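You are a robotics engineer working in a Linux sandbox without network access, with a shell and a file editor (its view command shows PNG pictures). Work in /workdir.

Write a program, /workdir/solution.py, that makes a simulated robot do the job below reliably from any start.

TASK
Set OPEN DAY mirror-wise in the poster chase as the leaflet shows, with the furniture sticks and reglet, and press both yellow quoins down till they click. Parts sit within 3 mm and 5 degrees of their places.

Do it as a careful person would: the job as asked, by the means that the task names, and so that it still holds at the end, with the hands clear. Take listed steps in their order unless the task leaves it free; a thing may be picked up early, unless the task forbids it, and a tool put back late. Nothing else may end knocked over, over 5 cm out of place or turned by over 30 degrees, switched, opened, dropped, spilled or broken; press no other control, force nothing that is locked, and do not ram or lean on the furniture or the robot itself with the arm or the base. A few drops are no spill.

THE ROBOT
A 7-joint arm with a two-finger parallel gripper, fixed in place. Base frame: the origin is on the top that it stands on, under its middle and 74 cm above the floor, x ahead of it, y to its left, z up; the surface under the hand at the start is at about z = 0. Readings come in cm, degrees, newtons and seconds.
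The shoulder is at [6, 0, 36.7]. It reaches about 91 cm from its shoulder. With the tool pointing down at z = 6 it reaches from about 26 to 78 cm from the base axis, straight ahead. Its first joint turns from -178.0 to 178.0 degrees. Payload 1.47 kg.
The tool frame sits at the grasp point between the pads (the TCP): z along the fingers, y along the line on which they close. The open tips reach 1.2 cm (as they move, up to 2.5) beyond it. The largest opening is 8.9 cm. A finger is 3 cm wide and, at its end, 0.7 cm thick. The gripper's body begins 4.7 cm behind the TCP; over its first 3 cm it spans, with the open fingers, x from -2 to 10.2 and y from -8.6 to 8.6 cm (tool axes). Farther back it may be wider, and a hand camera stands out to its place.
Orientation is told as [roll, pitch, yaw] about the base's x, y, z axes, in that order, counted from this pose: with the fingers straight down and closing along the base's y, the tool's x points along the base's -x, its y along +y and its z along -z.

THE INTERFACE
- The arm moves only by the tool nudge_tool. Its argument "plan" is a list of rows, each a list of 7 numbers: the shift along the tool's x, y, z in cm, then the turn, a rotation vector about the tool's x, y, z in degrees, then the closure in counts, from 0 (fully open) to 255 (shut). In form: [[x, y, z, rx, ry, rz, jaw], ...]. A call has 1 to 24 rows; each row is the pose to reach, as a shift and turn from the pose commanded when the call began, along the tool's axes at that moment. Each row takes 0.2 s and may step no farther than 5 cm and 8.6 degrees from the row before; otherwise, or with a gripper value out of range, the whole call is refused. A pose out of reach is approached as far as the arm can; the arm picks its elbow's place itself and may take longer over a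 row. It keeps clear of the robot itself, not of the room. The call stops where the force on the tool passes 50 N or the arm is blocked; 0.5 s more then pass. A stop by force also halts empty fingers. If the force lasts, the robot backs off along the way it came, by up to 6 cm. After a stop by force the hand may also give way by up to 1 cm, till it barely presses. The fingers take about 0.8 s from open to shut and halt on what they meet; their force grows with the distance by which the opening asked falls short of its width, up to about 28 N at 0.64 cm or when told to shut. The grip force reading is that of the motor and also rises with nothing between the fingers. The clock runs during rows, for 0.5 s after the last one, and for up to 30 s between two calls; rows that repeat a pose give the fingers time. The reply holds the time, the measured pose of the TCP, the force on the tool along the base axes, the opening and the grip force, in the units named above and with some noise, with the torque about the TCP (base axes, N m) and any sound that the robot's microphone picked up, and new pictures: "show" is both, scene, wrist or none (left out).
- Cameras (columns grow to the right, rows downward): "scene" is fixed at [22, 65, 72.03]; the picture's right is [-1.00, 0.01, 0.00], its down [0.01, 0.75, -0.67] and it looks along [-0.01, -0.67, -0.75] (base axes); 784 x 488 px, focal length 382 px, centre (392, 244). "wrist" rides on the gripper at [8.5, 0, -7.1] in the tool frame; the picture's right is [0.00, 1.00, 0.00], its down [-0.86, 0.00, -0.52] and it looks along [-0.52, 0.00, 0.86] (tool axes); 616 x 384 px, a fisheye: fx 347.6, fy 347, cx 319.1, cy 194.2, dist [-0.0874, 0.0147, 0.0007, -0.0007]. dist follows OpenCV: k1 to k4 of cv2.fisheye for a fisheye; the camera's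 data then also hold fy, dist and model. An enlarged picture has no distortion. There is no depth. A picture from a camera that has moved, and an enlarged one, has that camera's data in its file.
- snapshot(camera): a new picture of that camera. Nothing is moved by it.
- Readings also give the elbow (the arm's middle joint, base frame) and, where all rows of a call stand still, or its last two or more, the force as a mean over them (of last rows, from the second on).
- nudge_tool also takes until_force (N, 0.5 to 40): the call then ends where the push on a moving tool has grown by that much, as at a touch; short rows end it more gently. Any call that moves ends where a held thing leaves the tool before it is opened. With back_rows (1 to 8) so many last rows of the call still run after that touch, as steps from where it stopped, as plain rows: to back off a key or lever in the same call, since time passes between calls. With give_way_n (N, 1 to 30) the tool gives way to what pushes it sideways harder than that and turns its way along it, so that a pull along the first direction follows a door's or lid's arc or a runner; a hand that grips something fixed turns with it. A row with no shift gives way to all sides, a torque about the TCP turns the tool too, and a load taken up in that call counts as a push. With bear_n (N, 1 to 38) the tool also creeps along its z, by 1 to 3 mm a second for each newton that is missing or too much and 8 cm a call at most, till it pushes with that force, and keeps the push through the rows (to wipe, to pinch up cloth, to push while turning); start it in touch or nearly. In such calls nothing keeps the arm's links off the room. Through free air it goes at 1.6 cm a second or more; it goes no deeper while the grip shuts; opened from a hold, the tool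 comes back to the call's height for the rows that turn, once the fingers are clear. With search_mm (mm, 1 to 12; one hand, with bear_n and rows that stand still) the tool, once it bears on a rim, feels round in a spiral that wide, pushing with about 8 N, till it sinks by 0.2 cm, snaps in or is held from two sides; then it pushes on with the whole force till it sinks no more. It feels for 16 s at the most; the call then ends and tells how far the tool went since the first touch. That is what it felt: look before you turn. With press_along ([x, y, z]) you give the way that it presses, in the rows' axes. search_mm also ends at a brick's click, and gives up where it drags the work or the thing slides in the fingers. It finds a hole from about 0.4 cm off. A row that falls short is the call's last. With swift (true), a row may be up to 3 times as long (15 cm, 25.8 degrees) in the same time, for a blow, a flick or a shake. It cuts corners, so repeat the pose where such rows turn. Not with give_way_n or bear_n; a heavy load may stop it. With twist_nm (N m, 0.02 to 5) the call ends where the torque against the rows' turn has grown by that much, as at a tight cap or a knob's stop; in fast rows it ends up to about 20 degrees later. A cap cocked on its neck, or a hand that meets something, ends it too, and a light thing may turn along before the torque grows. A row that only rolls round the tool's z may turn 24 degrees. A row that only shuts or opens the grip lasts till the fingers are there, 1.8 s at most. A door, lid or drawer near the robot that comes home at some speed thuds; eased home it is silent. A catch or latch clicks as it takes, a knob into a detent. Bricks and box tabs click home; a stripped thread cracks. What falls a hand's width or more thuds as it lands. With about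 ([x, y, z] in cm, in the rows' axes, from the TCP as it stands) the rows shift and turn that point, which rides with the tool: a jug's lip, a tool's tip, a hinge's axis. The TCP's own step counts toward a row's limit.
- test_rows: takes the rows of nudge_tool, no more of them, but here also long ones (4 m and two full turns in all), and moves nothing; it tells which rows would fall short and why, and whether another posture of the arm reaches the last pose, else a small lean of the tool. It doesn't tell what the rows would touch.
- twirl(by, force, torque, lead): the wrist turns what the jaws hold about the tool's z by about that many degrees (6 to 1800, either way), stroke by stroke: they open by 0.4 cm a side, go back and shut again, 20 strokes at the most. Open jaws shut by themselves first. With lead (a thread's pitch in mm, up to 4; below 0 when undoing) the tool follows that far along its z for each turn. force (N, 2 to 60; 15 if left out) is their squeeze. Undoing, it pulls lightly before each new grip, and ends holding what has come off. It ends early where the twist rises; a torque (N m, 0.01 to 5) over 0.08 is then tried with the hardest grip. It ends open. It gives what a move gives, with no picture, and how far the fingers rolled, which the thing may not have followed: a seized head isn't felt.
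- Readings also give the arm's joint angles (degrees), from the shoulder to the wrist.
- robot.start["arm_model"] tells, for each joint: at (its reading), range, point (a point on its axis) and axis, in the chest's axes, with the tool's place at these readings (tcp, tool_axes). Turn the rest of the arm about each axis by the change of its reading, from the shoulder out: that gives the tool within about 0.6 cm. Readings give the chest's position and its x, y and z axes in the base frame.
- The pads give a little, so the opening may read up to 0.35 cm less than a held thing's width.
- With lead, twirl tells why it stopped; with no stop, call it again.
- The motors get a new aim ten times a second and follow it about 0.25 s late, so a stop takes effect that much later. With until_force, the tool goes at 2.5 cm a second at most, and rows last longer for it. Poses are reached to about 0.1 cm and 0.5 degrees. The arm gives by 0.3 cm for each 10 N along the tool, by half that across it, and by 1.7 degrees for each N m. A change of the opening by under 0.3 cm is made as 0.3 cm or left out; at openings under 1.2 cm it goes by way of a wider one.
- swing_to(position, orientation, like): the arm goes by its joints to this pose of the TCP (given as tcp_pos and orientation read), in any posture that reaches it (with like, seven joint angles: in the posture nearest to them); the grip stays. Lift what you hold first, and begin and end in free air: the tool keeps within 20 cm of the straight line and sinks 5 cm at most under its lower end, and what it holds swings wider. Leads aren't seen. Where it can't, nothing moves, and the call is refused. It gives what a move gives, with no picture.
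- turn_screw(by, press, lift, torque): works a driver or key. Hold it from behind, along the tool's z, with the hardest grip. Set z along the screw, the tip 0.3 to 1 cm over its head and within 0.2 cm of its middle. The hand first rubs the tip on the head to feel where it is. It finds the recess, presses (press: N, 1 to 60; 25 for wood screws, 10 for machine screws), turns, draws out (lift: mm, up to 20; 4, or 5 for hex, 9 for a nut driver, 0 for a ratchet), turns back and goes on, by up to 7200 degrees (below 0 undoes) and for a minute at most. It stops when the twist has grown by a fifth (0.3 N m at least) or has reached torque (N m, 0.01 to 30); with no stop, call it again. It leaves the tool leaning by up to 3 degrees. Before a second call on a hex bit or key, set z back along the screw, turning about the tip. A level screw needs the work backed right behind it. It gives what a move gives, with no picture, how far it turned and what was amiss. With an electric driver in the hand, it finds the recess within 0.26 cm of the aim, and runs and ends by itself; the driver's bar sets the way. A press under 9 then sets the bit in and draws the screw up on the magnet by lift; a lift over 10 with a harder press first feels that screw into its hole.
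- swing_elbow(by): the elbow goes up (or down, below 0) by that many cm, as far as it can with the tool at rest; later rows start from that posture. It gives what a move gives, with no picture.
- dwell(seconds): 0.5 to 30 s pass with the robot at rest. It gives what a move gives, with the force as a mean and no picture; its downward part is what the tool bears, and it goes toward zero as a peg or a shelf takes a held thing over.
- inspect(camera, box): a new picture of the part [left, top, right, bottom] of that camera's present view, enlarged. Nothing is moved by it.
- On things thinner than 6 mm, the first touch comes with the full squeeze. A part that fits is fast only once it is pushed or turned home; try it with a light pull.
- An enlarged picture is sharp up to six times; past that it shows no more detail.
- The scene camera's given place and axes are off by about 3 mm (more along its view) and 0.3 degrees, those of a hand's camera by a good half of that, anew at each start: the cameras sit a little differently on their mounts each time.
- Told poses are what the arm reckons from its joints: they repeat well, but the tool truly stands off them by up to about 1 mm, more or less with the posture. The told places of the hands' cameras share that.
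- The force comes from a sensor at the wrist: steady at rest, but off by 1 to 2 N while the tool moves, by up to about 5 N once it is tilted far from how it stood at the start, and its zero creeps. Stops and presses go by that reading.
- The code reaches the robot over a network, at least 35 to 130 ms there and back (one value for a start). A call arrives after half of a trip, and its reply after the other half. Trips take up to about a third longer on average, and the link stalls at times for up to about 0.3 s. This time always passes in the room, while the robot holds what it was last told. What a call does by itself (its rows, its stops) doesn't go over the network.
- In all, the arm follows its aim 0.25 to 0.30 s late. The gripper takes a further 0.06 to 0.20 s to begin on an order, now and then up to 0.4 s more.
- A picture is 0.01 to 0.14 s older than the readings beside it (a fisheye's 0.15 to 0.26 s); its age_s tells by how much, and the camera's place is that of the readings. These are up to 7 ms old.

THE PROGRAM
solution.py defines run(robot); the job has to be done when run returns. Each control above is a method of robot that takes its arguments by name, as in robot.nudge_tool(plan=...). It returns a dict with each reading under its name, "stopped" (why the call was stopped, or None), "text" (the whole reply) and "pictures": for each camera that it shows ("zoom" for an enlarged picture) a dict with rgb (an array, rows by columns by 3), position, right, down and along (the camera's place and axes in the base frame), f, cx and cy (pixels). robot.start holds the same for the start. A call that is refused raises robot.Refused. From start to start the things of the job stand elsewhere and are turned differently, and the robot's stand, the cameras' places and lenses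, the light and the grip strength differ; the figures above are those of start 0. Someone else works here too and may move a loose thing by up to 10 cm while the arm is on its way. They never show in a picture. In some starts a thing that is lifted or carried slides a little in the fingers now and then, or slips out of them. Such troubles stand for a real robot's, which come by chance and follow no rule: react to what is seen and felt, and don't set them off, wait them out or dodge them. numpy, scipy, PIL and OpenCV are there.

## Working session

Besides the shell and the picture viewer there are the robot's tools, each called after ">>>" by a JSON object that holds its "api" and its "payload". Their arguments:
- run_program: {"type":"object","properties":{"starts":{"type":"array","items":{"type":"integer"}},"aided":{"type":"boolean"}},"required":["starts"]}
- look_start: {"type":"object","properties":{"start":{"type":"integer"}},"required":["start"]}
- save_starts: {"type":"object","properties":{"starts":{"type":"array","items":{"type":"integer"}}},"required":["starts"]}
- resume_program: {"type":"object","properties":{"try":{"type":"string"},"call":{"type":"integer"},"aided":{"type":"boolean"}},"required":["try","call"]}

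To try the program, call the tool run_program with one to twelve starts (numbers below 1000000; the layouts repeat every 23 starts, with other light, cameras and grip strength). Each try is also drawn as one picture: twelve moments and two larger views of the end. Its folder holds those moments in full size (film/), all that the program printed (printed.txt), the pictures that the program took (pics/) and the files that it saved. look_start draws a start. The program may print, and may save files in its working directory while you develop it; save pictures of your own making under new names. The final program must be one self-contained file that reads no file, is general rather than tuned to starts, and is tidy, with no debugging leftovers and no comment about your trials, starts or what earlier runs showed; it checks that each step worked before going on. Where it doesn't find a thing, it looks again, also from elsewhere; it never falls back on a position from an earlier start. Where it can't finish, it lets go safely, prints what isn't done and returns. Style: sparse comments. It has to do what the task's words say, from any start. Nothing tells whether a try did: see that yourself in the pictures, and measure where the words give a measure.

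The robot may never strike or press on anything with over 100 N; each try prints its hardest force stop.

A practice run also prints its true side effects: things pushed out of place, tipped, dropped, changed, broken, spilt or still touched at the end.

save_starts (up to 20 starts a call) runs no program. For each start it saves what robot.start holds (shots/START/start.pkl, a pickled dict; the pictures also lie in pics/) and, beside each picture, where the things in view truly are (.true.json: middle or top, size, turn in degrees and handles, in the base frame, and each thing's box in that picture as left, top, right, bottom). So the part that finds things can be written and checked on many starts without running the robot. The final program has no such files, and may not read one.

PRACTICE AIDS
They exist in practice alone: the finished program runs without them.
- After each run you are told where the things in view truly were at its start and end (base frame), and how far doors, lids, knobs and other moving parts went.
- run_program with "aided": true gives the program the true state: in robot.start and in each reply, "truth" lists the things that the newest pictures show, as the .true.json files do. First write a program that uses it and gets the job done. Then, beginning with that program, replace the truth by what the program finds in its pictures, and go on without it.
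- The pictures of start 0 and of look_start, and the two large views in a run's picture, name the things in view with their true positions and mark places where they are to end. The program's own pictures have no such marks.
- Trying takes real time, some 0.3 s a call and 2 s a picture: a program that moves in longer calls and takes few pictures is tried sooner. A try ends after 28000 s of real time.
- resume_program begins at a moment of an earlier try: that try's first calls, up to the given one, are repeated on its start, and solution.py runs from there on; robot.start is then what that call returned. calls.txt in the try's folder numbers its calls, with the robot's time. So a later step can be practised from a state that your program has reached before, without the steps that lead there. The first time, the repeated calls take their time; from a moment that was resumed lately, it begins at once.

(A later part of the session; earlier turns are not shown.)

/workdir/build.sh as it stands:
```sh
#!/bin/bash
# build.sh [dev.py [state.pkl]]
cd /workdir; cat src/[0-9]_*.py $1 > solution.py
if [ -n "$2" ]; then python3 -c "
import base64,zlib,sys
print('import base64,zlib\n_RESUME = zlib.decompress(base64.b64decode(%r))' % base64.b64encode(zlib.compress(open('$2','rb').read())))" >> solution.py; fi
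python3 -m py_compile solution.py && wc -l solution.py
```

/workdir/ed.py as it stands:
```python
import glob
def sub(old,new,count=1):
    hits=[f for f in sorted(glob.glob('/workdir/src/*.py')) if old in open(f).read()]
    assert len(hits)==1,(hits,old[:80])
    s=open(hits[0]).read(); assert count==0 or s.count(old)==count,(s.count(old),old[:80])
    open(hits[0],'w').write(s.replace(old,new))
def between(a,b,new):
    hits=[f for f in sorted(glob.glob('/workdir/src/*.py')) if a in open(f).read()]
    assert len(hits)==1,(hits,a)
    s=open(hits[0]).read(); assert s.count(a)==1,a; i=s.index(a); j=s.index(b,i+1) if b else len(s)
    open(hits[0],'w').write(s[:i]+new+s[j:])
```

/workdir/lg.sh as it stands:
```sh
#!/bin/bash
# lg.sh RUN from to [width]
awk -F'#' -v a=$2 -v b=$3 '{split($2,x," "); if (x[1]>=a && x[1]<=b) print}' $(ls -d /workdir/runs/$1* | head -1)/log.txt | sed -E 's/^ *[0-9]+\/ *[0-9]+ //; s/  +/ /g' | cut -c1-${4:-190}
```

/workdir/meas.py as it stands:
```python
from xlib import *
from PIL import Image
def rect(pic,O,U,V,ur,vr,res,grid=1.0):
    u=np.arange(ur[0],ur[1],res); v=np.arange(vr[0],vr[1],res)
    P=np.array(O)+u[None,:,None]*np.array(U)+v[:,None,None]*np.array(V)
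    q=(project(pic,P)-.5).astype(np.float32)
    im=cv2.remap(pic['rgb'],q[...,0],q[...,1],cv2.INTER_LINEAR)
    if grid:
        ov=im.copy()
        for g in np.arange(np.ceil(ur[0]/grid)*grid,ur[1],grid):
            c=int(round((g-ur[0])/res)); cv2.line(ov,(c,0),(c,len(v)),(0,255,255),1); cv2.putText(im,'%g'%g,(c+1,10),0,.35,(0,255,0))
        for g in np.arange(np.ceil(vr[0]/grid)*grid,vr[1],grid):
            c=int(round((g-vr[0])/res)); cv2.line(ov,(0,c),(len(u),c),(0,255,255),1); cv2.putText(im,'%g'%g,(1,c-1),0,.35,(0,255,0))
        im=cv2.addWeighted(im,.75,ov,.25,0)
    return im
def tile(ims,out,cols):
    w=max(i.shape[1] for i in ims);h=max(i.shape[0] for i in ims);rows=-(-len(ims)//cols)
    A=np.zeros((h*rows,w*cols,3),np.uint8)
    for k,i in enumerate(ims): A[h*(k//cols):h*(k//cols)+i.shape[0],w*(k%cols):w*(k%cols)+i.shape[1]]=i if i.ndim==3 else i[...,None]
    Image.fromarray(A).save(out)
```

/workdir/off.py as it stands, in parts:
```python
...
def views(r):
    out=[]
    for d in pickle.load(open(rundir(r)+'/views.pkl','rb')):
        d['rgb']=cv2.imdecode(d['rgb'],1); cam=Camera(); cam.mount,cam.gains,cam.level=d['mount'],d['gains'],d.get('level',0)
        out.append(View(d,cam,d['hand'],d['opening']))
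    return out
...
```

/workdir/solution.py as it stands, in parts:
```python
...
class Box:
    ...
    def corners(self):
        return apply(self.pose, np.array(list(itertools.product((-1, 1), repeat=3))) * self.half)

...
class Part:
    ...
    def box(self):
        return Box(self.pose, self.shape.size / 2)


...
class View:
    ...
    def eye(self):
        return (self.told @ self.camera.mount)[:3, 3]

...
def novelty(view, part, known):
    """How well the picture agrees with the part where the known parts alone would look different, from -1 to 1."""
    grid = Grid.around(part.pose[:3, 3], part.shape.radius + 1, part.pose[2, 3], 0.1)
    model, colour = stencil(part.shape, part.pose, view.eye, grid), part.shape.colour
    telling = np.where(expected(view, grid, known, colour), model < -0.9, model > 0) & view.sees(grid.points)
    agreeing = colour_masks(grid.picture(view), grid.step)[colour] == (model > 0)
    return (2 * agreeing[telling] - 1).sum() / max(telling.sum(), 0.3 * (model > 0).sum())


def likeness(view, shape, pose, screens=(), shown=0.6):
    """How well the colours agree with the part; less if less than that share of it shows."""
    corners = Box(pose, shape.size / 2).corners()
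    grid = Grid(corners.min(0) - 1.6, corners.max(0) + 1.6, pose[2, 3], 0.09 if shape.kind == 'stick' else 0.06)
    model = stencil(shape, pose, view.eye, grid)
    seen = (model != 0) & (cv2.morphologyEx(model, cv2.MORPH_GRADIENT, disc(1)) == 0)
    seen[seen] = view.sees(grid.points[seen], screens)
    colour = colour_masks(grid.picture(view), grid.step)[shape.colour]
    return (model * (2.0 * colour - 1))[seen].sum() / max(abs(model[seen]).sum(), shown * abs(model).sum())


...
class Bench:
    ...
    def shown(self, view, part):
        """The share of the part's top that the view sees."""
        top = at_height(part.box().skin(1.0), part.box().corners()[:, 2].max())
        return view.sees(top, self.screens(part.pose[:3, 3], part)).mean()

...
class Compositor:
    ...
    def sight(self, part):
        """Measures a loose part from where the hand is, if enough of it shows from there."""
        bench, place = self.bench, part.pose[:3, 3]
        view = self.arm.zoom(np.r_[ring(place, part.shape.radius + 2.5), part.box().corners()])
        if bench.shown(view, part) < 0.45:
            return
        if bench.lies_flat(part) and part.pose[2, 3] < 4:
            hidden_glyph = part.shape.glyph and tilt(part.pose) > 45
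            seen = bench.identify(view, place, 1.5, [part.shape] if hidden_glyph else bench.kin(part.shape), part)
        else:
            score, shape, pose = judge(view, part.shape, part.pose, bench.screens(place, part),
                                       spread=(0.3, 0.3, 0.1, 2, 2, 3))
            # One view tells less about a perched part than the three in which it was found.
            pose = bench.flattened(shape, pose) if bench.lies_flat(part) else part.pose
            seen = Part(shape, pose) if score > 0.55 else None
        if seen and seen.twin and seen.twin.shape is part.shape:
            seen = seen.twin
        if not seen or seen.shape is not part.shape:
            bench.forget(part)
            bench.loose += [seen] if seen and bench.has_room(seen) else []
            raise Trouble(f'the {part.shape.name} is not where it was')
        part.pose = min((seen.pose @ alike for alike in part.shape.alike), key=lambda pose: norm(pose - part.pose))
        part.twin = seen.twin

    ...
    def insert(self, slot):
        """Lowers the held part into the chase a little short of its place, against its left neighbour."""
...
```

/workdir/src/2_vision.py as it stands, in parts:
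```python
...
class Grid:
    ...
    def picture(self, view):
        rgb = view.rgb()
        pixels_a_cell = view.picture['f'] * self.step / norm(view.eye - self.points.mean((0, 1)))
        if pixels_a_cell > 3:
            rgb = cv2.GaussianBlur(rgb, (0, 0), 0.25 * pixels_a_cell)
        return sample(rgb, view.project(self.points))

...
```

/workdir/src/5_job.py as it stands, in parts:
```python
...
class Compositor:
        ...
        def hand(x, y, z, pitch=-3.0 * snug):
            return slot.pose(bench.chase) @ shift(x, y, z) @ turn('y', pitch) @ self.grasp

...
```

```bash
cd /workdir && cat src/3_arm.py
```

```text
HAND_BODY = [Box.between(*span) for span in (
    ((-3.8, -5, -18), (3.8, 5, -7.7)), ((-5.3, -3, -12.3), (-3, 3, -7.8)),
    ((6.8, -3, -10.3), (10.3, 3, -6.4)), ((3, -3, -17), (9, 3, -8.5)))]
HAND_LENGTH, WRIST_OFFSET, STRETCH = 24.7, 7.6, 64.3


class Linkage:
    """The arm's geometry, for judging reach and the room that its links need."""

    def __init__(self, start, hand):
        model = start['arm_model']
        self.at, self.limits, self.hand = np.array(model['at']), np.array(model['range']), hand
        self.points, self.axes = np.array(model['point']) + start['chest position'], unit(np.array(model['axis']))
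        self.shoulder = self.points[1]

    def forward(self, joints):
        pose, points, axes = np.eye(4), [], []
        for point, axis, angle in zip(self.points, self.axes, np.radians(joints - self.at)):
            points.append(pose[:3, :3] @ point + pose[:3, 3])
            axes.append(pose[:3, :3] @ axis)
            link = np.eye(4)
            link[:3, :3] = cv2.Rodrigues(axis * angle)[0]
            link[:3, 3] = point - link[:3, :3] @ point
            pose = pose @ link
        return pose @ self.hand, np.array(points), np.array(axes)

    def azimuth(self, point):
        return bearing(point[:2] - self.shoulder[:2])

    def stretch(self, hand):
        heel = apply(hand, [0, 0, -HAND_LENGTH]) - self.shoulder
        return np.hypot(heel @ hand[:3, 2], norm(heel @ hand[:3, :2]) - WRIST_OFFSET)

    def inverse(self, hand):
        """Joint angles with the elbow up, or None."""
        if self.stretch(hand) > STRETCH:
            return None
        side = self.azimuth(apply(hand, [0, 0, -HAND_LENGTH]))
        joints = np.array([side, 20, 0, 130, 0, 45, wrap(side - heading_of(hand))])
        scale = np.array([1, 1, 1, 0.4, 0.4, 0.4])
        for count in range(30):
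            pose, points, axes = self.forward(joints)
            spin = np.degrees(cv2.Rodrigues(hand[:3, :3] @ pose[:3, :3].T)[0].ravel())
            miss = np.r_[hand[:3, 3] - pose[:3, 3], spin] * scale
            if norm(miss) < 0.1 and count > 1:
                inside = (joints > self.limits[:, 0] + 3) & (joints < self.limits[:, 1] - 3)
                return joints if inside.all() and abs(joints[0]) < 122 and abs(joints[6]) < 160 else None
            jacobian = (np.c_[np.radians(np.cross(axes, pose[:3, 3] - points)), axes] * scale).T
            relax = -joints * (0, 0, 0.3, 0, 0.03, 0, 0) * (count < 12)
            damped = jacobian @ jacobian.T + 1e-4 * np.eye(6)
            step = relax + jacobian.T @ np.linalg.solve(damped, miss - jacobian @ relax)
            joints = np.clip(joints + step / max(1, abs(step).max() / 25), *self.limits.T)
        return None

    def spheres(self, joints):
        hand, points, _ = self.forward(joints)
        centres = np.r_[apply(hand, [(0, 0, -20), (0, 0, -HAND_LENGTH)]), np.linspace(points[5], points[3], 7)]
        return centres, np.r_[5.5, 6.0, np.full(7, 7.5)]


def sweep(first, last):
    return np.linspace(first, last, 3 + int((abs(last - first) / (2.5, 2.5, 3, 3, 5, 5, 8)).max()))[1:-1]


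def heading_of(hand):
    return wrap(bearing(hand[:, 1]) + 90)


def strain(joints):
    """How awkward a posture is: a swung or folded elbow, a twisted or bent-back wrist."""
    return (((joints[[2, 4, 6]] / (45, 90, 120)) ** 2).sum()
            + max(0, -28 - joints[1]) / 6 + max(0, joints[3] - 168) / 8 + max(0, -30 - joints[5]) / 20)


def clearance(points, hand, opening, held=None, spheres=None, margin=0.6):
    """The room left between the hand, with what it holds and the arm, and the points or the table."""
    spread = 6 + 0.3 * opening
    fingers = finger_boxes(opening)
    boxes = fingers + HAND_BODY + [Box.between((-2.1, -spread, -9.5), (2.1, spread, -4.7))]
    margins = np.array([margin / 6 if i < len(fingers) else margin for i in range(len(boxes))])
    middles = np.array([box.pose[:3, 3] for box in boxes])
    halves = np.array([box.half for box in boxes]) + margins[:, None]
    local = apply(inv(hand), points)
    local = local[(abs(local[:, 0]) < 16) & (abs(local[:, 1]) < 12) & (abs(local[:, 2] + 6) < 15)]
    gaps = [(abs(local.T.copy() - middles[..., None]) - halves[..., None]).max(1).min(initial=3.0),
            (apply(hand, middles)[:, 2] - halves @ abs(hand[2, :3])).min()]
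    if held is not None:
        gaps += [held.distance(local).min(initial=3.0), apply(hand, held.corners())[:, 2].min()]
    if spheres is not None:
        centres, radii = spheres[0], spheres[1] + margin - 0.6
        near = points[points[:, 2] > (centres[:, 2] - radii).min() - 3]
        gaps += [(norm(near[:, None] - centres, axis=-1) - radii).min(initial=3.0), (centres[:, 2] - radii).min()]
    return min(gaps)


def steps_between(start, goal, step, angle=8.0):
    change = untwist(inv(start) @ goal)
    count = max(1, int(np.ceil(max(norm(change[:3]) / step, norm(change[3:]) / angle))))
    return [start @ twist(change * k / count) for k in range(1, count + 1)]


class Router:
    """Finds clear ways for the arm, as poses between which it goes by its joints."""

    def __init__(self, arm, points, held):
        self.arm, self.links, self.points, self.held = arm, arm.links, points, held

    def room(self, joints):
        hand = self.links.forward(joints)[0]
        room = clearance(self.points, hand, self.arm.opening, self.held, self.links.spheres(joints))
        return min(room, ROBOT_COLUMN.distance(apply(hand, self.held.corners())).min()) if self.held else room

    def passable(self, first, last):
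        """Whether the arm keeps about as clear between two postures as it is in them."""
        least = min(self.room(first), self.room(last), 1.3) - 0.3
        return abs(last - first)[:6].max() < 70 and all(self.room(joints) > least for joints in sweep(first, last))

    def open_way(self, start, goal):
        first, last = self.links.inverse(start), self.links.inverse(goal)
        return (first is not None and last is not None and strain(last) < strain(first) + 0.5
                and self.room(last) > 1.5 and self.passable(first, last))

    def waypoints(self, start, goal):
        """Poses along the direct way, and higher, nearer to the robot or farther from it."""
        direct = [self.links.forward(joints)[0] for joints in np.linspace(self.arm.joints, self.links.inverse(goal), 5)]
        for pose, height in zip([start, *direct[1:-1], goal], np.linspace(start[2, 3], goal[2, 3], 5)):
            outward = pose[:2, 3] - self.links.shoulder[:2]
            for out in (0, -10, 10, 36 - norm(outward), 48 - norm(outward)):
                for z in (height + 1.5, height + 5, height + 11, max(height + 16, 38)):
                    yield shift(*out * unit(outward), z - pose[2, 3]) @ pose

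    def route(self, goal, refused=()):
        if self.links.inverse(goal) is None:
            raise Trouble('a place is out of reach')
        poses = [self.arm.aim, goal] + [pose for pose in self.waypoints(self.arm.aim, goal)
                                        if all(norm(pose - other) > 4 for other in refused)]
        weighted = np.array(poses) * (6, 6, 6, 1) * [[1], [1], [1.8], [0]]
        lengths = norm(weighted[:, None] - weighted, axis=(2, 3))

        @functools.cache
        def posture(i):
            joints = self.links.inverse(poses[i]) if i else self.arm.joints
            return joints if i < 2 or joints is not None and self.room(joints) > 1 and joints[1] > -40 else None

        queue, reached = [(0.0, 0.0, (0,))], set()
        while queue:
            _, spent, way = heapq.heappop(queue)
            here = way[-1]
            if here in reached or posture(here) is None or here and not self.passable(posture(way[-2]), posture(here)):
                continue
            if here == 1:
                return [poses[i] for i in way[1:]]
            reached.add(here)
            for there, cost in enumerate(spent + lengths[here] + 5):
                heapq.heappush(queue, (cost + lengths[there, 1] + 5 * (there != 1), cost, way + (there,)))
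        raise Trouble('no clear way for the arm')


class Arm:
    """Moves the hand through poses in the base frame and takes pictures with its camera."""

    def __init__(self, robot):
        self.robot, self.camera, self.clicked = robot, Camera(), False
        self.read(robot.start)
        self.aim, self.jaw = self.pose, jaw_counts(self.opening)
        self.links = Linkage(robot.start, self.pose)
        self.lens = View(robot.start['pictures']['wrist'], self.camera, self.pose, self.opening)

    def read(self, reply):
        self.reply, self.opening, self.joints = reply, reply['gripper_width'], np.array(reply['joint angles'])
        self.clicked |= any(sound in str(reply.get('heard')) for sound in ('click', 'snap'))
        roll, pitch, yaw = reply['orientation']
        attitude = turn('z', yaw) @ turn('y', pitch) @ turn('x', roll) @ turn('y', 180)
        self.pose = raised(shift(*reply['tcp_pos']) @ attitude, -self.camera.level)

    def set_level(self, height):
        """Counts heights from this one from now on."""
        self.camera.level += height
        self.pose, self.aim = raised(self.pose, -height), raised(self.aim, -height)

    def send(self, poses, **options):
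        """Runs one call. Rows count from the commanded pose, so that is tracked apart from the measured one."""
        before = self.aim
        rows = [[*map(float, untwist(inv(before) @ pose)), self.jaw] for pose in poses]
        self.read(self.robot.nudge_tool(plan=rows, **options))
        self.aim = poses[-1]
        if self.reply['stopped']:
            way = [pose for a, b in zip([before] + poses, poses) for pose in steps_between(a, b, 0.02, 0.2)]
            self.aim = min([before] + way, key=lambda pose: norm((pose - self.pose) * (5, 5, 5, 1)))
        miss = untwist(inv(self.aim) @ self.pose)
        astray = norm(miss[:3]) > 0.45 or norm(miss[3:]) > 1.6
        if self.reply['stopped'] or norm(self.reply['wrist_force']) < 7:
            self.aim = self.pose if astray else self.aim @ twist(miss * (0.1 if options else 0.3))
        return self.reply['stopped'] or ('the hand fell short' if astray and not options else None)

    def move(self, *goals, step=4.0):
        poses = [pose for a, b in zip((self.aim,) + goals, goals) for pose in steps_between(a, b, step)]
        poses += poses[-1:]
        for chunk in np.array_split(poses, int(np.ceil(len(poses) / 21))):
            reason = self.send(list(chunk))
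            if reason:
                raise Trouble(reason)

    def feel(self, goal, force=5.0, step=0.3):
        """Moves slowly toward goal till something pushes back; returns the way that was left."""
        poses = steps_between(self.aim, goal, step, 1.0)
        for chunk in np.array_split(poses, int(np.ceil(len(poses) / 24))):
            reason = self.send(list(chunk), until_force=force)
            if reason and 'force' not in reason:
                raise Trouble(reason)
            if reason:
                return norm(goal[:3, 3] - self.aim[:3, 3]) + 1e-3
        return 0.0

    def drag(self, lowest, way, force):
        """Presses the fingertips on what lies over lowest and draws it along; False if nothing is felt there."""
        if not self.feel(lowest, 3.0, 0.1):
            return False
        self.feel(raised(self.aim, -0.13), 25.0)
        self.feel(shift(*way) @ self.aim, force)
        return True

    def grip(self, opening):
        if self.jaw != jaw_counts(opening):
            self.jaw = jaw_counts(opening)
            self.send([self.aim])

    def swing(self, goal):
        """Goes by the joints, always to the same posture: the arm's own error changes with it."""
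        angles = Rotation.from_matrix((goal @ turn('y', 180))[:3, :3]).as_euler('xyz', degrees=True)
        try:
            self.read(self.robot.swing_to(position=raised(goal, self.camera.level)[:3, 3].tolist(),
                                          orientation=angles.tolist(), like=self.links.inverse(goal).tolist()))
        except self.robot.Refused:
            return False
        self.aim = self.pose if self.reply['stopped'] else goal
        if self.reply['stopped']:
            raise Trouble(self.reply['stopped'])
        return True

    def follow(self, goal, posture):
        """Takes the way of a swing in rows, which leaves the elbow to the arm."""
        self.move(*[self.links.forward(joints)[0] for joints in sweep(self.joints, posture)], goal)

    def settle(self):
        self.read(self.robot.dwell(seconds=1.0))
        if norm(self.pose - self.aim) > 0.15:
            self.aim = self.pose

    def snapshot(self):
        return View(self.robot.snapshot(camera='wrist')['pictures']['wrist'], self.camera, self.pose, self.opening)

    def zoom(self, points):
        """An enlarged picture that just holds the points, as far as they are in view."""
        pixels = self.lens.project(apply(self.lens.hand @ inv(self.pose), points))
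        size = np.array([self.lens.width, self.lens.height])
        low, high = np.clip(pixels.min(0), 0, size - 90), np.clip(pixels.max(0), 90, size)
        half = np.maximum((high - low) / 2 + 4, 45)
        box = np.r_[np.maximum((low + high) / 2 - half, 0), np.minimum((low + high) / 2 + half, size)]
        reply = self.robot.inspect(camera='wrist', box=[int(edge) for edge in box])
        return View(reply['pictures']['zoom'], self.camera, self.pose, self.opening)
```

```bash
cd /workdir && ls -la runs/033_start0 | head -30; cat lq.sh; cat dev.py; grep -n "looking again\|Warning" runs/033_start0/printed.txt | head -30
```

```text
total 38432
drwxr-xr-x   2 agent agent     4096 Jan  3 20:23 .
drwxr-xr-x 111 agent agent     4096 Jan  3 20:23 ..
-rw-r--r--   1 agent agent     7703 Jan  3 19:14 bench.pkl
-rw-r--r--   1 agent agent    26390 Jan  1  1970 calls.txt
-rw-r--r--   1 agent agent  1673606 Jan  1  1970 film.png
-rw-r--r--   1 agent agent   263783 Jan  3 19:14 log.txt
-rw-r--r--   1 agent agent      953 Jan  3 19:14 printed.txt
-rw-r--r--   1 agent agent   116788 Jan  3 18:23 solution.py
-rw-r--r--   1 agent agent     7680 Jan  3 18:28 state101.pkl
-rw-r--r--   1 agent agent     7579 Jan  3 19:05 state1013.pkl
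-rw-r--r--   1 agent agent     7579 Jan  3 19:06 state1017.pkl
-rw-r--r--   1 agent agent     7699 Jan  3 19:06 state1023.pkl
-rw-r--r--   1 agent agent     7579 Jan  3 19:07 state1039.pkl
-rw-r--r--   1 agent agent     7699 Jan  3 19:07 state1045.pkl
-rw-r--r--   1 agent agent     7579 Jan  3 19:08 state1064.pkl
-rw-r--r--   1 agent agent     7579 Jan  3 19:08 state1066.pkl
-rw-r--r--   1 agent agent     7699 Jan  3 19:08 state1072.pkl
-rw-r--r--   1 agent agent     7699 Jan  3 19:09 state1096.pkl
-rw-r--r--   1 agent agent     7699 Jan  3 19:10 state1112.pkl
-rw-r--r--   1 agent agent     7701 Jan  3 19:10 state1121.pkl
-rw-r--r--   1 agent agent     7701 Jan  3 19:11 state1132.pkl
-rw-r--r--   1 agent agent     7701 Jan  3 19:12 state1146.pkl
-rw-r--r--   1 agent agent     7701 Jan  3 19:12 state1163.pkl
-rw-r--r--   1 agent agent     7701 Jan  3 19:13 state1179.pkl
-rw-r--r--   1 agent agent     7703 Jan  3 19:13 state1187.pkl
-rw-r--r--   1 agent agent     7680 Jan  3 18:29 state119.pkl
-rw-r--r--   1 agent agent     7680 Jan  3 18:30 state136.pkl
-rw-r--r--   1 agent agent     7684 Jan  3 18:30 state148.pkl
-rw-r--r--   1 agent agent     7681 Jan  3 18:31 state163.pkl
#!/bin/bash
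# lq.sh RUN from to [width]: terse log
/workdir/lg.sh $1 $2 $3 400 | grep -v "=> T\[\|look_at\|reach_for\|observe\|view_chase\|=> view\| measure \|transfer\|free_hand\|check_grasp" | sed -E 's/\[-?[0-9]+, -?[0-9]+, [-0-9, ]+\]//; s/ r-?0\.[0-9]\)/)/; s/ t0\.0\)/)/g; s/ l-?0\.[0-9]\)/)/; s/ F \[-?[01]\.[0-9], -?[01]\.[0-9], -?[01]\.[0-9]\]//' | cut -c1-${4:-150}


# ---------------- dev hooks
import pickle, time, traceback, functools
np.set_printoptions(suppress=True, precision=2, linewidth=200)
_LOG = open('log.txt', 'w'); _T0 = time.time(); _S = {'clock': 0, 'n': 0, 'depth': 0, 'views': [], 'troubles': 0}
_MAXT = 6
def log(*a): print('%6.0f/%4.0f #%d' % (_S['clock'], time.time() - _T0, _S['n']), '  ' * _S['depth'], *a, file=_LOG, flush=True)
def _d(x):
    if isinstance(x, np.ndarray) and x.shape == (4, 4):
        if x[2, 2] < -0.2:
            hd = heading_of(x); r = inv(pointing(hd))[:3, :3] @ x[:3, :3]
            return f'H({x[0,3]:.2f},{x[1,3]:.2f},{x[2,3]:.2f} h{hd:.1f} l{np.degrees(np.arctan2(r[0,2],r[0,0])):.1f} r{np.degrees(np.arcsin(x[2,1])):.1f})'
        return f'P({x[0,3]:.2f},{x[1,3]:.2f},{x[2,3]:.2f} y{bearing(x[:,0]):.1f} t{tilt(x):.1f})'
    if isinstance(x, Part): return x.shape.name + _d(x.pose)
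    if isinstance(x, Shape): return x.name
    if isinstance(x, Slot): return x.title
    if isinstance(x, Transfer): return f'T[{_d(x.pick)} o{x.opening:.1f} -> {_d(x.target)} c{x.cost:.1f}]'
    if isinstance(x, View): return 'view%s' % getattr(x, 'no', '')
    if isinstance(x, (float, np.floating)): return '%.2f' % x
    if isinstance(x, (list, tuple)): return '[' + ' '.join(map(_d, x[:3])) + (' ..%d' % len(x) if len(x) > 3 else '') + ']'
    if isinstance(x, dict): return _d(list(x.items()))
    if isinstance(x, Box) or callable(x): return '.'
    return str(x)[:90]
def _wrap(cls, name, pre=True, args=slice(None)):
    f = getattr(cls, name) if cls else globals()[name]
    @functools.wraps(f)
    def g(*a, **k):
        head = name + ' ' + ' '.join(map(_d, (a[1:] if cls else a)[args]))
        if pre: log(head)
        _S['depth'] += 1
        try: r = f(*a, **k)
        except Trouble as e:
            if not hasattr(e, 'seen'):
                e.seen = 1; log('!! TROUBLE', e)
            if name in ('advance', 'recover', 'review'):
                _S['troubles'] += 1; _dump(a[0], 'trouble%d.pkl' % _S['n'])
                if _S['troubles'] > _MAXT: raise SystemError('too many troubles')
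            raise
        finally: _S['depth'] -= 1
        if name in ('advance', 'recover', 'review'):
            _dump(a[0], 'state%d.pkl' % _S['n']); _S['troubles'] *= len(a[0].bench.placed) <= _S.get('most', 0); _S['most'] = max(_S.get('most', 0), len(a[0].bench.placed))
        if r is not None or not pre: log(name if pre else head, '=>', _d(r))
        return r
    if cls: setattr(cls, name, g)
    else: globals()[name] = g
def _dump(c, fn):
    b = c.bench
    if b: pickle.dump(dict(chase=b.chase, fixtures=[(x.pose, x.half) for x in b.fixtures], loose=[(p.shape.name, p.pose) for p in b.loose], placed=[(p.shape.name, p.pose) for p in b.placed.values()], slots=[FORME.index(q) for q in b.placed], unknown=b.unknown, top=(b.table.top.pose, b.table.top.half), aim=c.arm.aim, joints=c.arm.reply['joint angles'], opening=c.arm.opening, mount=c.arm.camera.mount, gains=c.arm.camera.gains, jaw=c.arm.jaw, level=c.arm.camera.level, ndone=len(b.placed), links=c.arm.links.__dict__, lens=(dict(c.arm.lens.picture, rgb=c.arm.lens.picture['rgb'][..., :0]), c.arm.lens.hand)), open(fn, 'wb'))
for _n in [n for n in vars(Compositor) if not n.startswith('_') and n not in ('held_box', 'search', 'over_chase', 'vantages', 'open_slots', 'handiest', 'work', 'travel', 'find', 'swing', 'hemmed_in', 'next_step', 'seat')]: _wrap(Compositor, _n)
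_wrap(Bench, 'observe'); _wrap(Bench, 'locate'); _wrap(Bench, 'measure', False); _wrap(None, 'recognise', False, slice(0, 2)); _wrap(None, 'calibrate', False, slice(0, 0))
_fit = fit
def fit(views, edges_from, pose, *a, **k):
    r = _fit(views, edges_from, pose, *a, **k)
    if edges_from is chase_outline: log('fit', untwist(inv(pose) @ r[0]), '%.2f' % r[1])
    return r
_judge = judge; _J = []
def judge(view, shape, pose, *a, **k):
    r = _judge(view, shape, pose, *a, **k)
    if 'axes' in k:
        _J.append((r[0], r[2], pose))
        if len(_J) == 7:
            b = max(_J[1:], key=lambda t: t[0]); log('inhand', _d(view), *['%.2f %s' % (t[0], untwist(inv(_J[0][2]) @ t[1])) for t in (_J[0], b)]); _J.clear()
    return r
_vi = View.__init__
def _vinit(s, picture, camera, hand, opening):
    _vi(s, picture, camera, hand, opening); s.no = len(_S['views'])
    d = dict(picture); d['rgb'] = cv2.imencode('.jpg', d['rgb'], [1, 97, cv2.IMWRITE_JPEG_SAMPLING_FACTOR, cv2.IMWRITE_JPEG_SAMPLING_FACTOR_444])[1]
    _S['views'].append(dict(d, hand=hand, opening=opening, mount=camera.mount, gains=camera.gains, level=camera.level))
View.__init__ = _vinit
_KEYS = {'text', 'elbow', 'wrist_force', 'clock', 'gripper_width', 'grip_force', 'joint angles', 'chest axes', 'arm_model', 'orientation', 'chest position', 'stopped', 'ft_torque', 'mean force', 'tcp_pos', 'pictures'}
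class _Spy:
    def __init__(s, r): s.r = r; s.start = r.start; s.Refused = r.Refused
    def __getattr__(s, n):
        def f(**k):
            _S['n'] += 1
            try: r = getattr(s.r, n)(**k)
            except s.Refused as e: log('REFUSED', n, e); raise
            _S['clock'] = r.get('clock', _S['clock'])
            if n == 'test_rows':
                if r.get('would fall short'): log('test_rows', r['text'][:300].replace('\n', ' '))
            elif 'tcp_pos' in r:
                a, b, c = r['orientation']
                extra = {q: v for q, v in r.items() if q not in _KEYS and not q.startswith('stopped') and not q.startswith('joints allow')}
                log('.', n[:5], len(k.get('plan', ())), k.get('until_force', ''), _d(shift(*r['tcp_pos']) @ turn('z', c) @ turn('y', b) @ turn('x', a) @ turn('y', 180)), 'w', r['gripper_width'], 'F', r['wrist_force'], [int(j) for j in r['joint angles']], (r['stopped'] or '').replace('the force on the tool changed by as much as was asked; the commanded pose now lies on the row\'s line, as far along as the tool got', 'F')[:200], extra or '')
            return r
        return f
_run = run; _ci = Compositor.__init__
def _cinit(s, robot): _ci(s, robot); _S['c'] = s
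Compositor.__init__ = _cinit
def _top(d, grid):
    if 'top' in d: return Box(*d['top'])
    c, sz, a = cv2.minAreaRect(grid.points[d['inland'] > 0][:, :2].astype(np.float32)); return Box(shift(*c) @ turn('z', a), np.r_[sz, 0] / 2)
_RESUME = None
def _resume(robot):
    d = pickle.loads(_RESUME); c = Compositor.__new__(Compositor); _S['c'] = c
    a = Arm.__new__(Arm); a.robot = robot; a.clicked = False; a.camera = Camera(); a.camera.mount, a.camera.gains, a.camera.level = d['mount'], d['gains'], d['level']
    a.read(robot.dwell(seconds=0.5)); a.aim, a.jaw = d['aim'], d['jaw']
    a.links = Linkage.__new__(Linkage); a.links.__dict__ = d['links']; a.lens = View(dict(d['lens'][0], rgb=np.zeros(d['lens'][0]['rgb'].shape[:2] + (3,), np.uint8)), a.camera, d['lens'][1], WIDE)
    Arm.__new__ = lambda *x: a; Arm.__init__ = lambda *x: None; _ci(c, robot)
    t = TableMap.__new__(TableMap); t.grid = Grid((-30, -100), (110, 100), 1.0, 0.4); t.top = _top(d, t.grid)
    b = c.bench = Bench(t, [Box(*x) for x in d['fixtures']], d['chase'])
    b.loose = [Part(SHAPES[n], p) for n, p in d['loose']]; b.placed = {FORME[i]: Part(SHAPES[n], p) for i, (n, p) in zip(d.get('slots', range(13)), d['placed'])}; b.unknown = d['unknown']
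    c.calibrated = True
    try: _experiment(c) if '_experiment' in globals() else c.work()
    finally: c.finish()
def run(robot):
    try: (_resume if _RESUME else _run)(_Spy(robot))
    except SystemError as e: print(e)
    except BaseException: print(traceback.format_exc()[-700:])
    pickle.dump(_S['views'], open('views.pkl', 'wb')); _dump(_S['c'], 'bench.pkl')
    print('done %d/13, clock %.0f, real %.0f, calls %d' % (13 - len(_S['c'].open_slots()), _S['clock'], time.time() - _T0, _S['n']))
2:x; looking again
4:x; looking again
6:x; looking again
8:x; looking again
9:the reglet is not where it was; looking again
10:solution.py:622: RuntimeWarning: invalid value encountered in scalar divide
12:the reglet is not where it was; looking again
13:the letter E is not where it was put; looking again
15:x; looking again
17:x; looking again
19:x; looking again
20:the long quoin is not where it was; looking again
21:the long quoin does not stay in one place; looking again
22:the long quoin does not stay in one place; looking again
23:the long quoin does not stay in one place; looking again
```

```bash
cd /workdir && ls runs/033_start0 | grep -v state; grep -n "sight reglet\|TROUBLE" runs/033_start0/log.txt | cut -c1-170 | head -40; cat off.py
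```

```text
bench.pkl
calls.txt
film.png
log.txt
printed.txt
solution.py
trouble1007.pkl
trouble1035.pkl
trouble1058.pkl
trouble214.pkl
trouble312.pkl
trouble382.pkl
trouble416.pkl
trouble443.pkl
trouble530.pkl
trouble693.pkl
trouble799.pkl
trouble91.pkl
trouble940.pkl
trouble961.pkl
views.pkl
172:   150/ 244 #91      !! TROUBLE x
390:   350/ 544 #214      !! TROUBLE x
569:   516/ 783 #312      !! TROUBLE x
670:   594/ 909 #357          sight regletP(20.51,9.36,0.80 y9.5 t0.0)
673:   596/ 912 #359          sight regletP(20.51,9.36,0.80 y9.8 t0.0)
695:   613/ 935 #371          sight regletP(26.00,16.00,0.80 y38.7 t0.0)
698:   615/ 937 #373          sight regletP(26.20,16.15,0.80 y38.4 t0.0)
712:   628/ 954 #382      !! TROUBLE x
765:   664/1011 #398          sight regletP(60.95,16.11,2.20 y-108.1 t94.2)
767:   665/1014 #400          sight regletP(60.95,16.11,2.20 y-108.1 t94.2)
791:   693/1051 #415          sight regletP(48.00,4.00,6.75 y-24.5 t90.0)
792:   693/1052 #416            !! TROUBLE the reglet is not where it was
810:   704/1064 #422          sight regletP(45.67,-0.28,0.40 y57.2 t90.0)
814:   705/1068 #424          sight regletP(45.71,-0.30,0.40 y57.3 t90.0)
841:   734/1108 #440          sight regletP(48.00,4.00,6.75 y-24.6 t90.0)
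843:   735/1110 #442          sight regletP(48.05,3.95,6.75 y-25.3 t90.0)
844:   735/1111 #443            !! TROUBLE the reglet is not where it was
1065:   905/1391 #530        !! TROUBLE the letter E is not where it was put
1201:  1024/1579 #586          sight regletP(44.64,-0.09,0.80 y-121.7 t0.0)
1205:  1027/1583 #588          sight regletP(44.67,-0.14,0.40 y-120.7 t90.0)
1209:  1028/1585 #590          sight regletP(44.74,-0.03,0.40 y-120.6 t90.0)
1236:  1057/1617 #606          sight regletP(48.00,1.99,6.75 y-27.3 t90.0)
1238:  1058/1620 #608          sight regletP(48.14,1.95,6.75 y-27.3 t90.0)
1262:  1090/1663 #623          sight regletP(68.00,34.00,0.80 y-1.3 t0.0)
1265:  1091/1666 #625          sight regletP(68.28,33.92,0.80 y-1.4 t0.0)
1382:  1192/1803 #693      !! TROUBLE x
1593:  1362/2043 #799      !! TROUBLE x
1904:  1577/2345 #940      !! TROUBLE x
1980:  1612/2397 #961            !! TROUBLE the long quoin is not where it was
2103:  1681/2505 #1007          !! TROUBLE the long quoin does not stay in one place
2197:  1728/2581 #1035          !! TROUBLE the long quoin does not stay in one place
2249:  1765/2645 #1058          !! TROUBLE the long quoin does not stay in one place
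2402:  1865/2808 #1121          !! TROUBLE there is no room to take the short quoin
# offline helpers: load(run) -> Compositor with saved bench, views
import pickle,time,json,glob,sys
exec(''.join(open(f).read() for f in sorted(glob.glob('/workdir/src/[0-9]_*.py'))))
sys.path.insert(0,'/workdir')
from meas import tile
np.set_printoptions(suppress=True,precision=2,linewidth=170)
def rundir(r): return sorted(glob.glob(f'/workdir/runs/{r}*'))[0]
def views(r):
    out=[]
    for d in pickle.load(open(rundir(r)+'/views.pkl','rb')):
        d['rgb']=cv2.imdecode(d['rgb'],1); cam=Camera(); cam.mount,cam.gains,cam.level=d['mount'],d['gains'],d.get('level',0)
        out.append(View(d,cam,d['hand'],d['opening']))
    return out
def _top(d, grid):
    if 'top' in d: return Box(*d['top'])
    c, sz, a = cv2.minAreaRect(grid.points[d['inland'] > 0][:, :2].astype(np.float32)); return Box(shift(*c) @ turn('z', a), np.r_[sz, 0] / 2)
def load(r,fn='bench.pkl'):
    class R:
        start=pickle.load(open('/workdir/shots/0/start.pkl','rb')); Refused=KeyError
        def test_rows(plan): return {}
    c=Compositor(R); d=pickle.load(open(rundir(r)+'/'+fn,'rb'))
    t=TableMap.__new__(TableMap); t.grid=Grid((-30,-100),(110,100),1.0,0.4); t.top=_top(d,t.grid)
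    b=c.bench=Bench(t,[Box(*x) for x in d['fixtures']],d['chase'])
    b.loose=[Part(SHAPES[n],p) for n,p in d['loose']]; b.placed={FORME[i]:Part(SHAPES[n],p) for i,(n,p) in zip(d.get('slots',range(13)),d['placed'])}; b.unknown=d['unknown']
    c.arm.aim=c.arm.pose=d['aim']; c.arm.joints=np.array(d['joints']); c.arm.links.__dict__=d['links']; c.arm.opening=d['opening']
    return c
def draw(v,sh,pose,im=None,col=(0,255,0)):
    im=v.picture['rgb'].copy() if im is None else im
    for _,pts,_,_ in (outline(sh,apply(inv(pose),v.eye)) if sh else chase_outline(apply(inv(pose),v.eye))):
        for q in v.project(apply(pose,pts)): cv2.circle(im,tuple(((q-.5)*16).astype(int)),16,col,-1,shift=4)
    return im
if __name__=='__main__':
    V=views(sys.argv[1]); sc=float(sys.argv[2])
    tile([cv2.resize(V[int(i)].picture['rgb'],None,fx=sc,fy=sc,interpolation=cv2.INTER_AREA) for i in sys.argv[3:]],'/workdir/my/a.png',min(len(sys.argv)-3,int(3/sc)))
```

```bash
cd /workdir && sed -n '785,795p;836,846p;1232,1242p' runs/033_start0/log.txt | cut -c1-200; cat > t_tall.py <<'EOF'
from off import *
V=views('033_start0')
for i,v in enumerate(V):
    if v.picture.get('model')!='fisheye' and norm(v.hand[:2,3]-(48,3))<12 and v.hand[2,3]<22:
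        print(i, v.hand[:3,3], v.hand[2,2].round(2), v.eye)
EOF
OMP_NUM_THREADS=1 python3 t_tall.py; grep -l "6.75 y" runs/0[2-3]*/log.txt | head -20
```

```text
   686/1044 #412    transfer regletP(48.00,4.00,6.75 y-24.5 t90.0) reglet
   686/1044 #412      pick regletP(48.00,4.00,6.75 y-24.5 t90.0) reglet
   686/1044 #412        reach_for regletP(48.00,4.00,6.75 y-24.5 t90.0) reglet
   689/1047 #413          . swing 0  H(53.66,5.48,19.14 h-103.9 l43.3 r30.3) w 2.81 F [0.3, -1.0, -0.5] [22, 48, -6, 75, -19, 101, 112]  
   692/1049 #414          . swing 0  H(54.00,1.31,16.12 h-24.5 l-35.1 r0.0) w 2.81 F [-0.6, -0.1, 0.8] [-6, 40, 3, 87, 9, 85, 17]  
   693/1051 #415          . nudge 1  H(54.00,1.30,16.11 h-24.5 l-35.1 r0.0) w 5.47 F [-0.7, 0.2, 0.9] [-6, 40, 3, 87, 9, 85, 17]  
   693/1051 #415          sight regletP(48.00,4.00,6.75 y-24.5 t90.0)
   693/1052 #416            !! TROUBLE the reglet is not where it was
   693/1052 #416  recover 
   693/1052 #416    free_hand 
   695/1053 #417      . dwell 0  H(54.00,1.30,16.11 h-24.5 l-35.1 r0.0) w 5.47 F [-0.3, 0.2, 0.8] [-6, 40, 3, 87, 9, 85, 17]  
   727/1100 #437      pick regletP(48.00,4.00,6.75 y-24.6 t90.0) reglet
   727/1100 #437        reach_for regletP(48.00,4.00,6.75 y-24.6 t90.0) reglet
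   730/1103 #438          . swing 0  H(53.78,5.01,19.18 h-103.9 l43.5 r30.7) w 2.81 F [0.4, -1.1, -0.2] [21, 48, -5, 74, -20, 102, 112]  
   732/1106 #439          . swing 0  H(53.99,1.26,16.11 h-24.5 l-35.3 r-0.1) w 2.81 F [0.0, 0.3, 0.9] [-6, 40, 3, 87, 9, 85, 17]  
   734/1108 #440          . nudge 1  H(53.99,1.22,16.12 h-24.5 l-34.9 r-0.2) w 5.47 F [-0.2, 0.3, 0.7] [-6, 40, 3, 88, 9, 84, 16]  
   734/1108 #440          sight regletP(48.00,4.00,6.75 y-24.6 t90.0)
   735/1110 #442          . nudge 3  H(50.08,3.02,11.97 h-25.6 l-35.2 r-0.1) w 5.47 F [-0.1, 0.4, 0.8] [-6, 37, 3, 100, 11, 74, 17]  
   735/1110 #442          sight regletP(48.05,3.95,6.75 y-25.3 t90.0)
   735/1111 #443            !! TROUBLE the reglet is not where it was
   735/1111 #443  recover 
   735/1111 #443    free_hand 
  1050/1611 #603        reach_for regletP(48.00,1.99,6.75 y-27.3 t90.0) reglet
  1053/1614 #604          . swing 0  H(53.97,2.51,19.33 h-106.0 l42.7 r30.6) w 2.81 F [0.3, -0.7, -0.5] [18, 47, -5, 75, -20, 101, 111]  
  1056/1616 #605          . swing 0  H(53.41,-0.75,16.60 h-27.2 l-30.1 r-0.2) w 2.81 F [-0.4, 0.2, 0.4] [-8, 34, 3, 95, 9, 78, 17]  
  1057/1617 #606          . nudge 1  H(53.41,-0.76,16.59 h-27.2 l-30.1 r-0.2) w 5.47 F [-0.3, 0.1, 0.5] [-8, 34, 3, 95, 9, 78, 17]  
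  1057/1617 #606          sight regletP(48.00,1.99,6.75 y-27.3 t90.0)
  1058/1620 #608          . nudge 3  H(49.94,0.99,12.04 h-27.2 l-30.1 r-0.2) w 5.47 F [-0.5, -0.4, 0.5] [-7, 33, 3, 106, 10, 68, 17]  
  1058/1620 #608          sight regletP(48.14,1.95,6.75 y-27.3 t90.0)
  1060/1622 #610          . nudge 2  H(49.85,1.00,12.05 h-26.8 l-29.8 r0.3) w 2.69 F [-0.5, 0.0, 0.4] [-7, 33, 3, 106, 9, 68, 17]  
  1060/1622 #610        reach_for => T[H(49.88,0.99,8.91 h-26.7 l-30.0 r0.0) o2.6 -> P(68.00,34.00,0.80 y-1.3 t0.0) c2.5]
  1062/1624 #611        . nudge 8 6.0 H(49.88,1.02,9.05 h-26.8 l-29.8 r0.3) w 2.69 F [-0.6, 0.0, 0.3] [-7, 36, 3, 106, 9, 64, 16]  
  1063/1625 #612        . nudge 1  H(49.87,1.01,9.05 h-26.7 l-30.1 r-0.2) w 0.83 F [-0.1, 0.1, 0.6] [-7, 37, 3, 106, 10, 64, 16]  
24 [48.31 13.88  7.41] -1.0 [56.79 13.33 14.39]
25 [48.53 13.91 15.86] -1.0 [57.05 13.39 22.87]
26 [48.58 11.91 15.84] -1.0 [49.12 20.39 22.84]
33 [53.14 13.64 12.9 ] -0.57 [52.23 13.41 23.92]
35 [48.61  5.31 12.27] -1.0 [52.37 13.   19.26]
36 [47.92  4.05  6.32] -1.0 [51.65 11.72 13.32]
43 [48.21  2.84 12.29] -1.0 [48.79 -5.65 19.29]
44 [48.09  4.46  6.23] -1.0 [48.67 -4.05 13.26]
49 [50.32 11.49 12.13] -1.0 [50.88 19.96 19.17]
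58 [53.47  1.5  11.2 ] -0.87 [63.27 -3.22 13.03]
59 [49.82  3.18  6.71] -0.87 [59.62 -1.54  8.55]
68 [48.16  2.53 12.31] -1.0 [48.71 -5.97 19.35]
69 [48.03  4.02  6.19] -1.0 [48.52 -4.47 13.22]
94 [54.    1.3  15.96] -0.82 [63.93 -3.46 16.78]
96 [48.54  4.21 10.68] -0.87 [54.61 13.24 12.47]
97 [46.43  0.77  6.22] -0.87 [52.5  9.8  8. ]
98 [53.99  1.22 15.97] -0.82 [63.9  -3.54 16.83]
99 [50.08  3.02 11.82] -0.82 [59.9  -1.93 12.63]
101 [46.24  4.01 18.04] -0.98 [53.39  4.5  26.42]
102 [53.54  4.7  17.14] -0.96 [63.6   5.43 21.68]
103 [51.38  8.44 17.22] -0.97 [57.94 16.07 21.79]
114 [44.06  3.89 18.06] -0.98 [51.2   4.41 26.46]
115 [51.44  4.72 17.16] -0.97 [61.42  5.52 21.74]
116 [49.18  8.39 17.15] -0.97 [55.7  16.06 21.73]
133 [43.76 11.92 12.38] -1.0 [44.31 20.4  19.39]
134 [49.53 11.61 12.15] -1.0 [50.09 20.09 19.18]
147 [48.62 12.02 12.15] -1.0 [52.48 19.64 19.17]
149 [45.01 -1.83 18.03] -0.98 [52.17 -2.47 26.39]
150 [52.38 -2.24 17.18] -0.97 [62.41 -3.02 21.75]
151 [50.81  1.73 17.21] -0.97 [58.46  8.29 21.75]
152 [45.44  1.19 11.9 ] -1.0 [50.06  8.33 18.9 ]
153 [47.42  4.4  10.7 ] -0.87 [53.19 13.67 12.49]
154 [45.34  1.02  6.16] -0.87 [51.08 10.28  7.93]
155 [53.41 -0.76 16.44] -0.87 [62.99 -5.93 18.25]
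156 [49.94  0.99 11.89] -0.87 [59.5  -4.19 13.7 ]
208 [36.29  1.78 12.62] -1.0 [44.54  4.   19.62]
runs/025_start7/log.txt
runs/033_start0/log.txt
runs/033_start14/log.txt
runs/033_start18/log.txt
runs/033_start8/log.txt
```

```bash
cd /workdir && python3 - <<'EOF'
import sys; sys.path.insert(0,'/workdir')
from ed import sub
sub("""        if bench.shown(view, part) < 0.45:
            return
""","""        if bench.shown(view, part) < 0.45 or view.eye[2] < part.box().corners()[:, 2].max() + 2:
            return
""")
sub("max(abs(model[seen]).sum(), shown * abs(model).sum())","max(abs(model[seen]).sum(), shown * abs(model).sum(), 1.0)")
sub("max(telling.sum(), 0.3 * (model > 0).sum())","max(telling.sum(), 0.3 * (model > 0).sum(), 1.0)")
EOF
./build.sh; awk 'length>120' solution.py | wc -l; ls my | head -80; ls pics | head; ls runs | tail -30
```

```text
2183 solution.py
0
a.png
b.png
c.png
cal7.npy
ch.png
d.png
l1.txt
l2.txt
l3.txt
leaf.png
mc1.pkl
mc1.txt
ov0.png
ov1.png
ov2.png
ov3.png
p1.txt
p2.txt
plan.txt
s1.txt
s2.txt
028_start63
028_start65
028_start66
029_start48
030_start17
030_start2
030_start5
030_start55
031_start13
031_start17
031_start2
031_start5
031_start55
031_start7
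032_start51
032_start53
032_start54
032_start57
032_start58
032_start59
032_start60
032_start64
032_start68
032_start69
033_start0
033_start12
033_start14
033_start18
033_start22
033_start8
```

View /workdir/my/leaf.png

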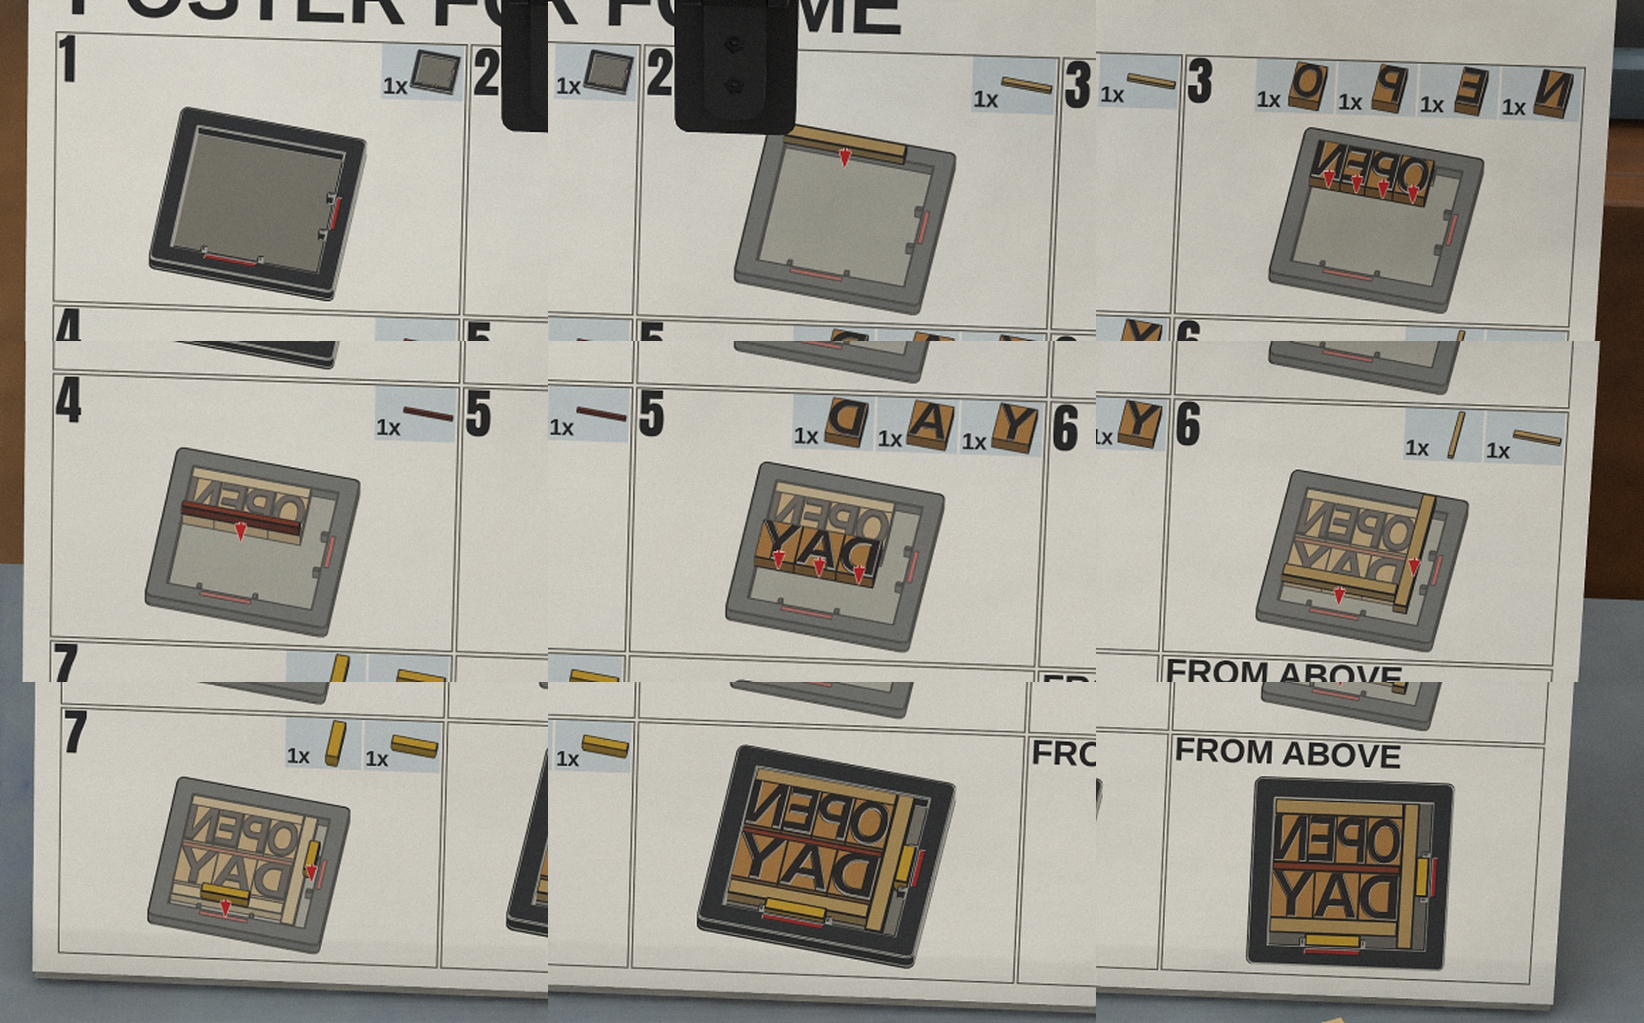

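```bash
cd /workdir && ./build.sh && rm -rf src_v034 && cp -r src src_v034 && grep -c "dev hooks\|pickle\|_RESUME" solution.py; md5sum solution.py; df -h /workdir | tail -1
```

```text
2183 solution.py
0
252f55e85b3428f62e69488be204619e  solution.py
/dev/vda        252G  4.1G   78G   5% /
```

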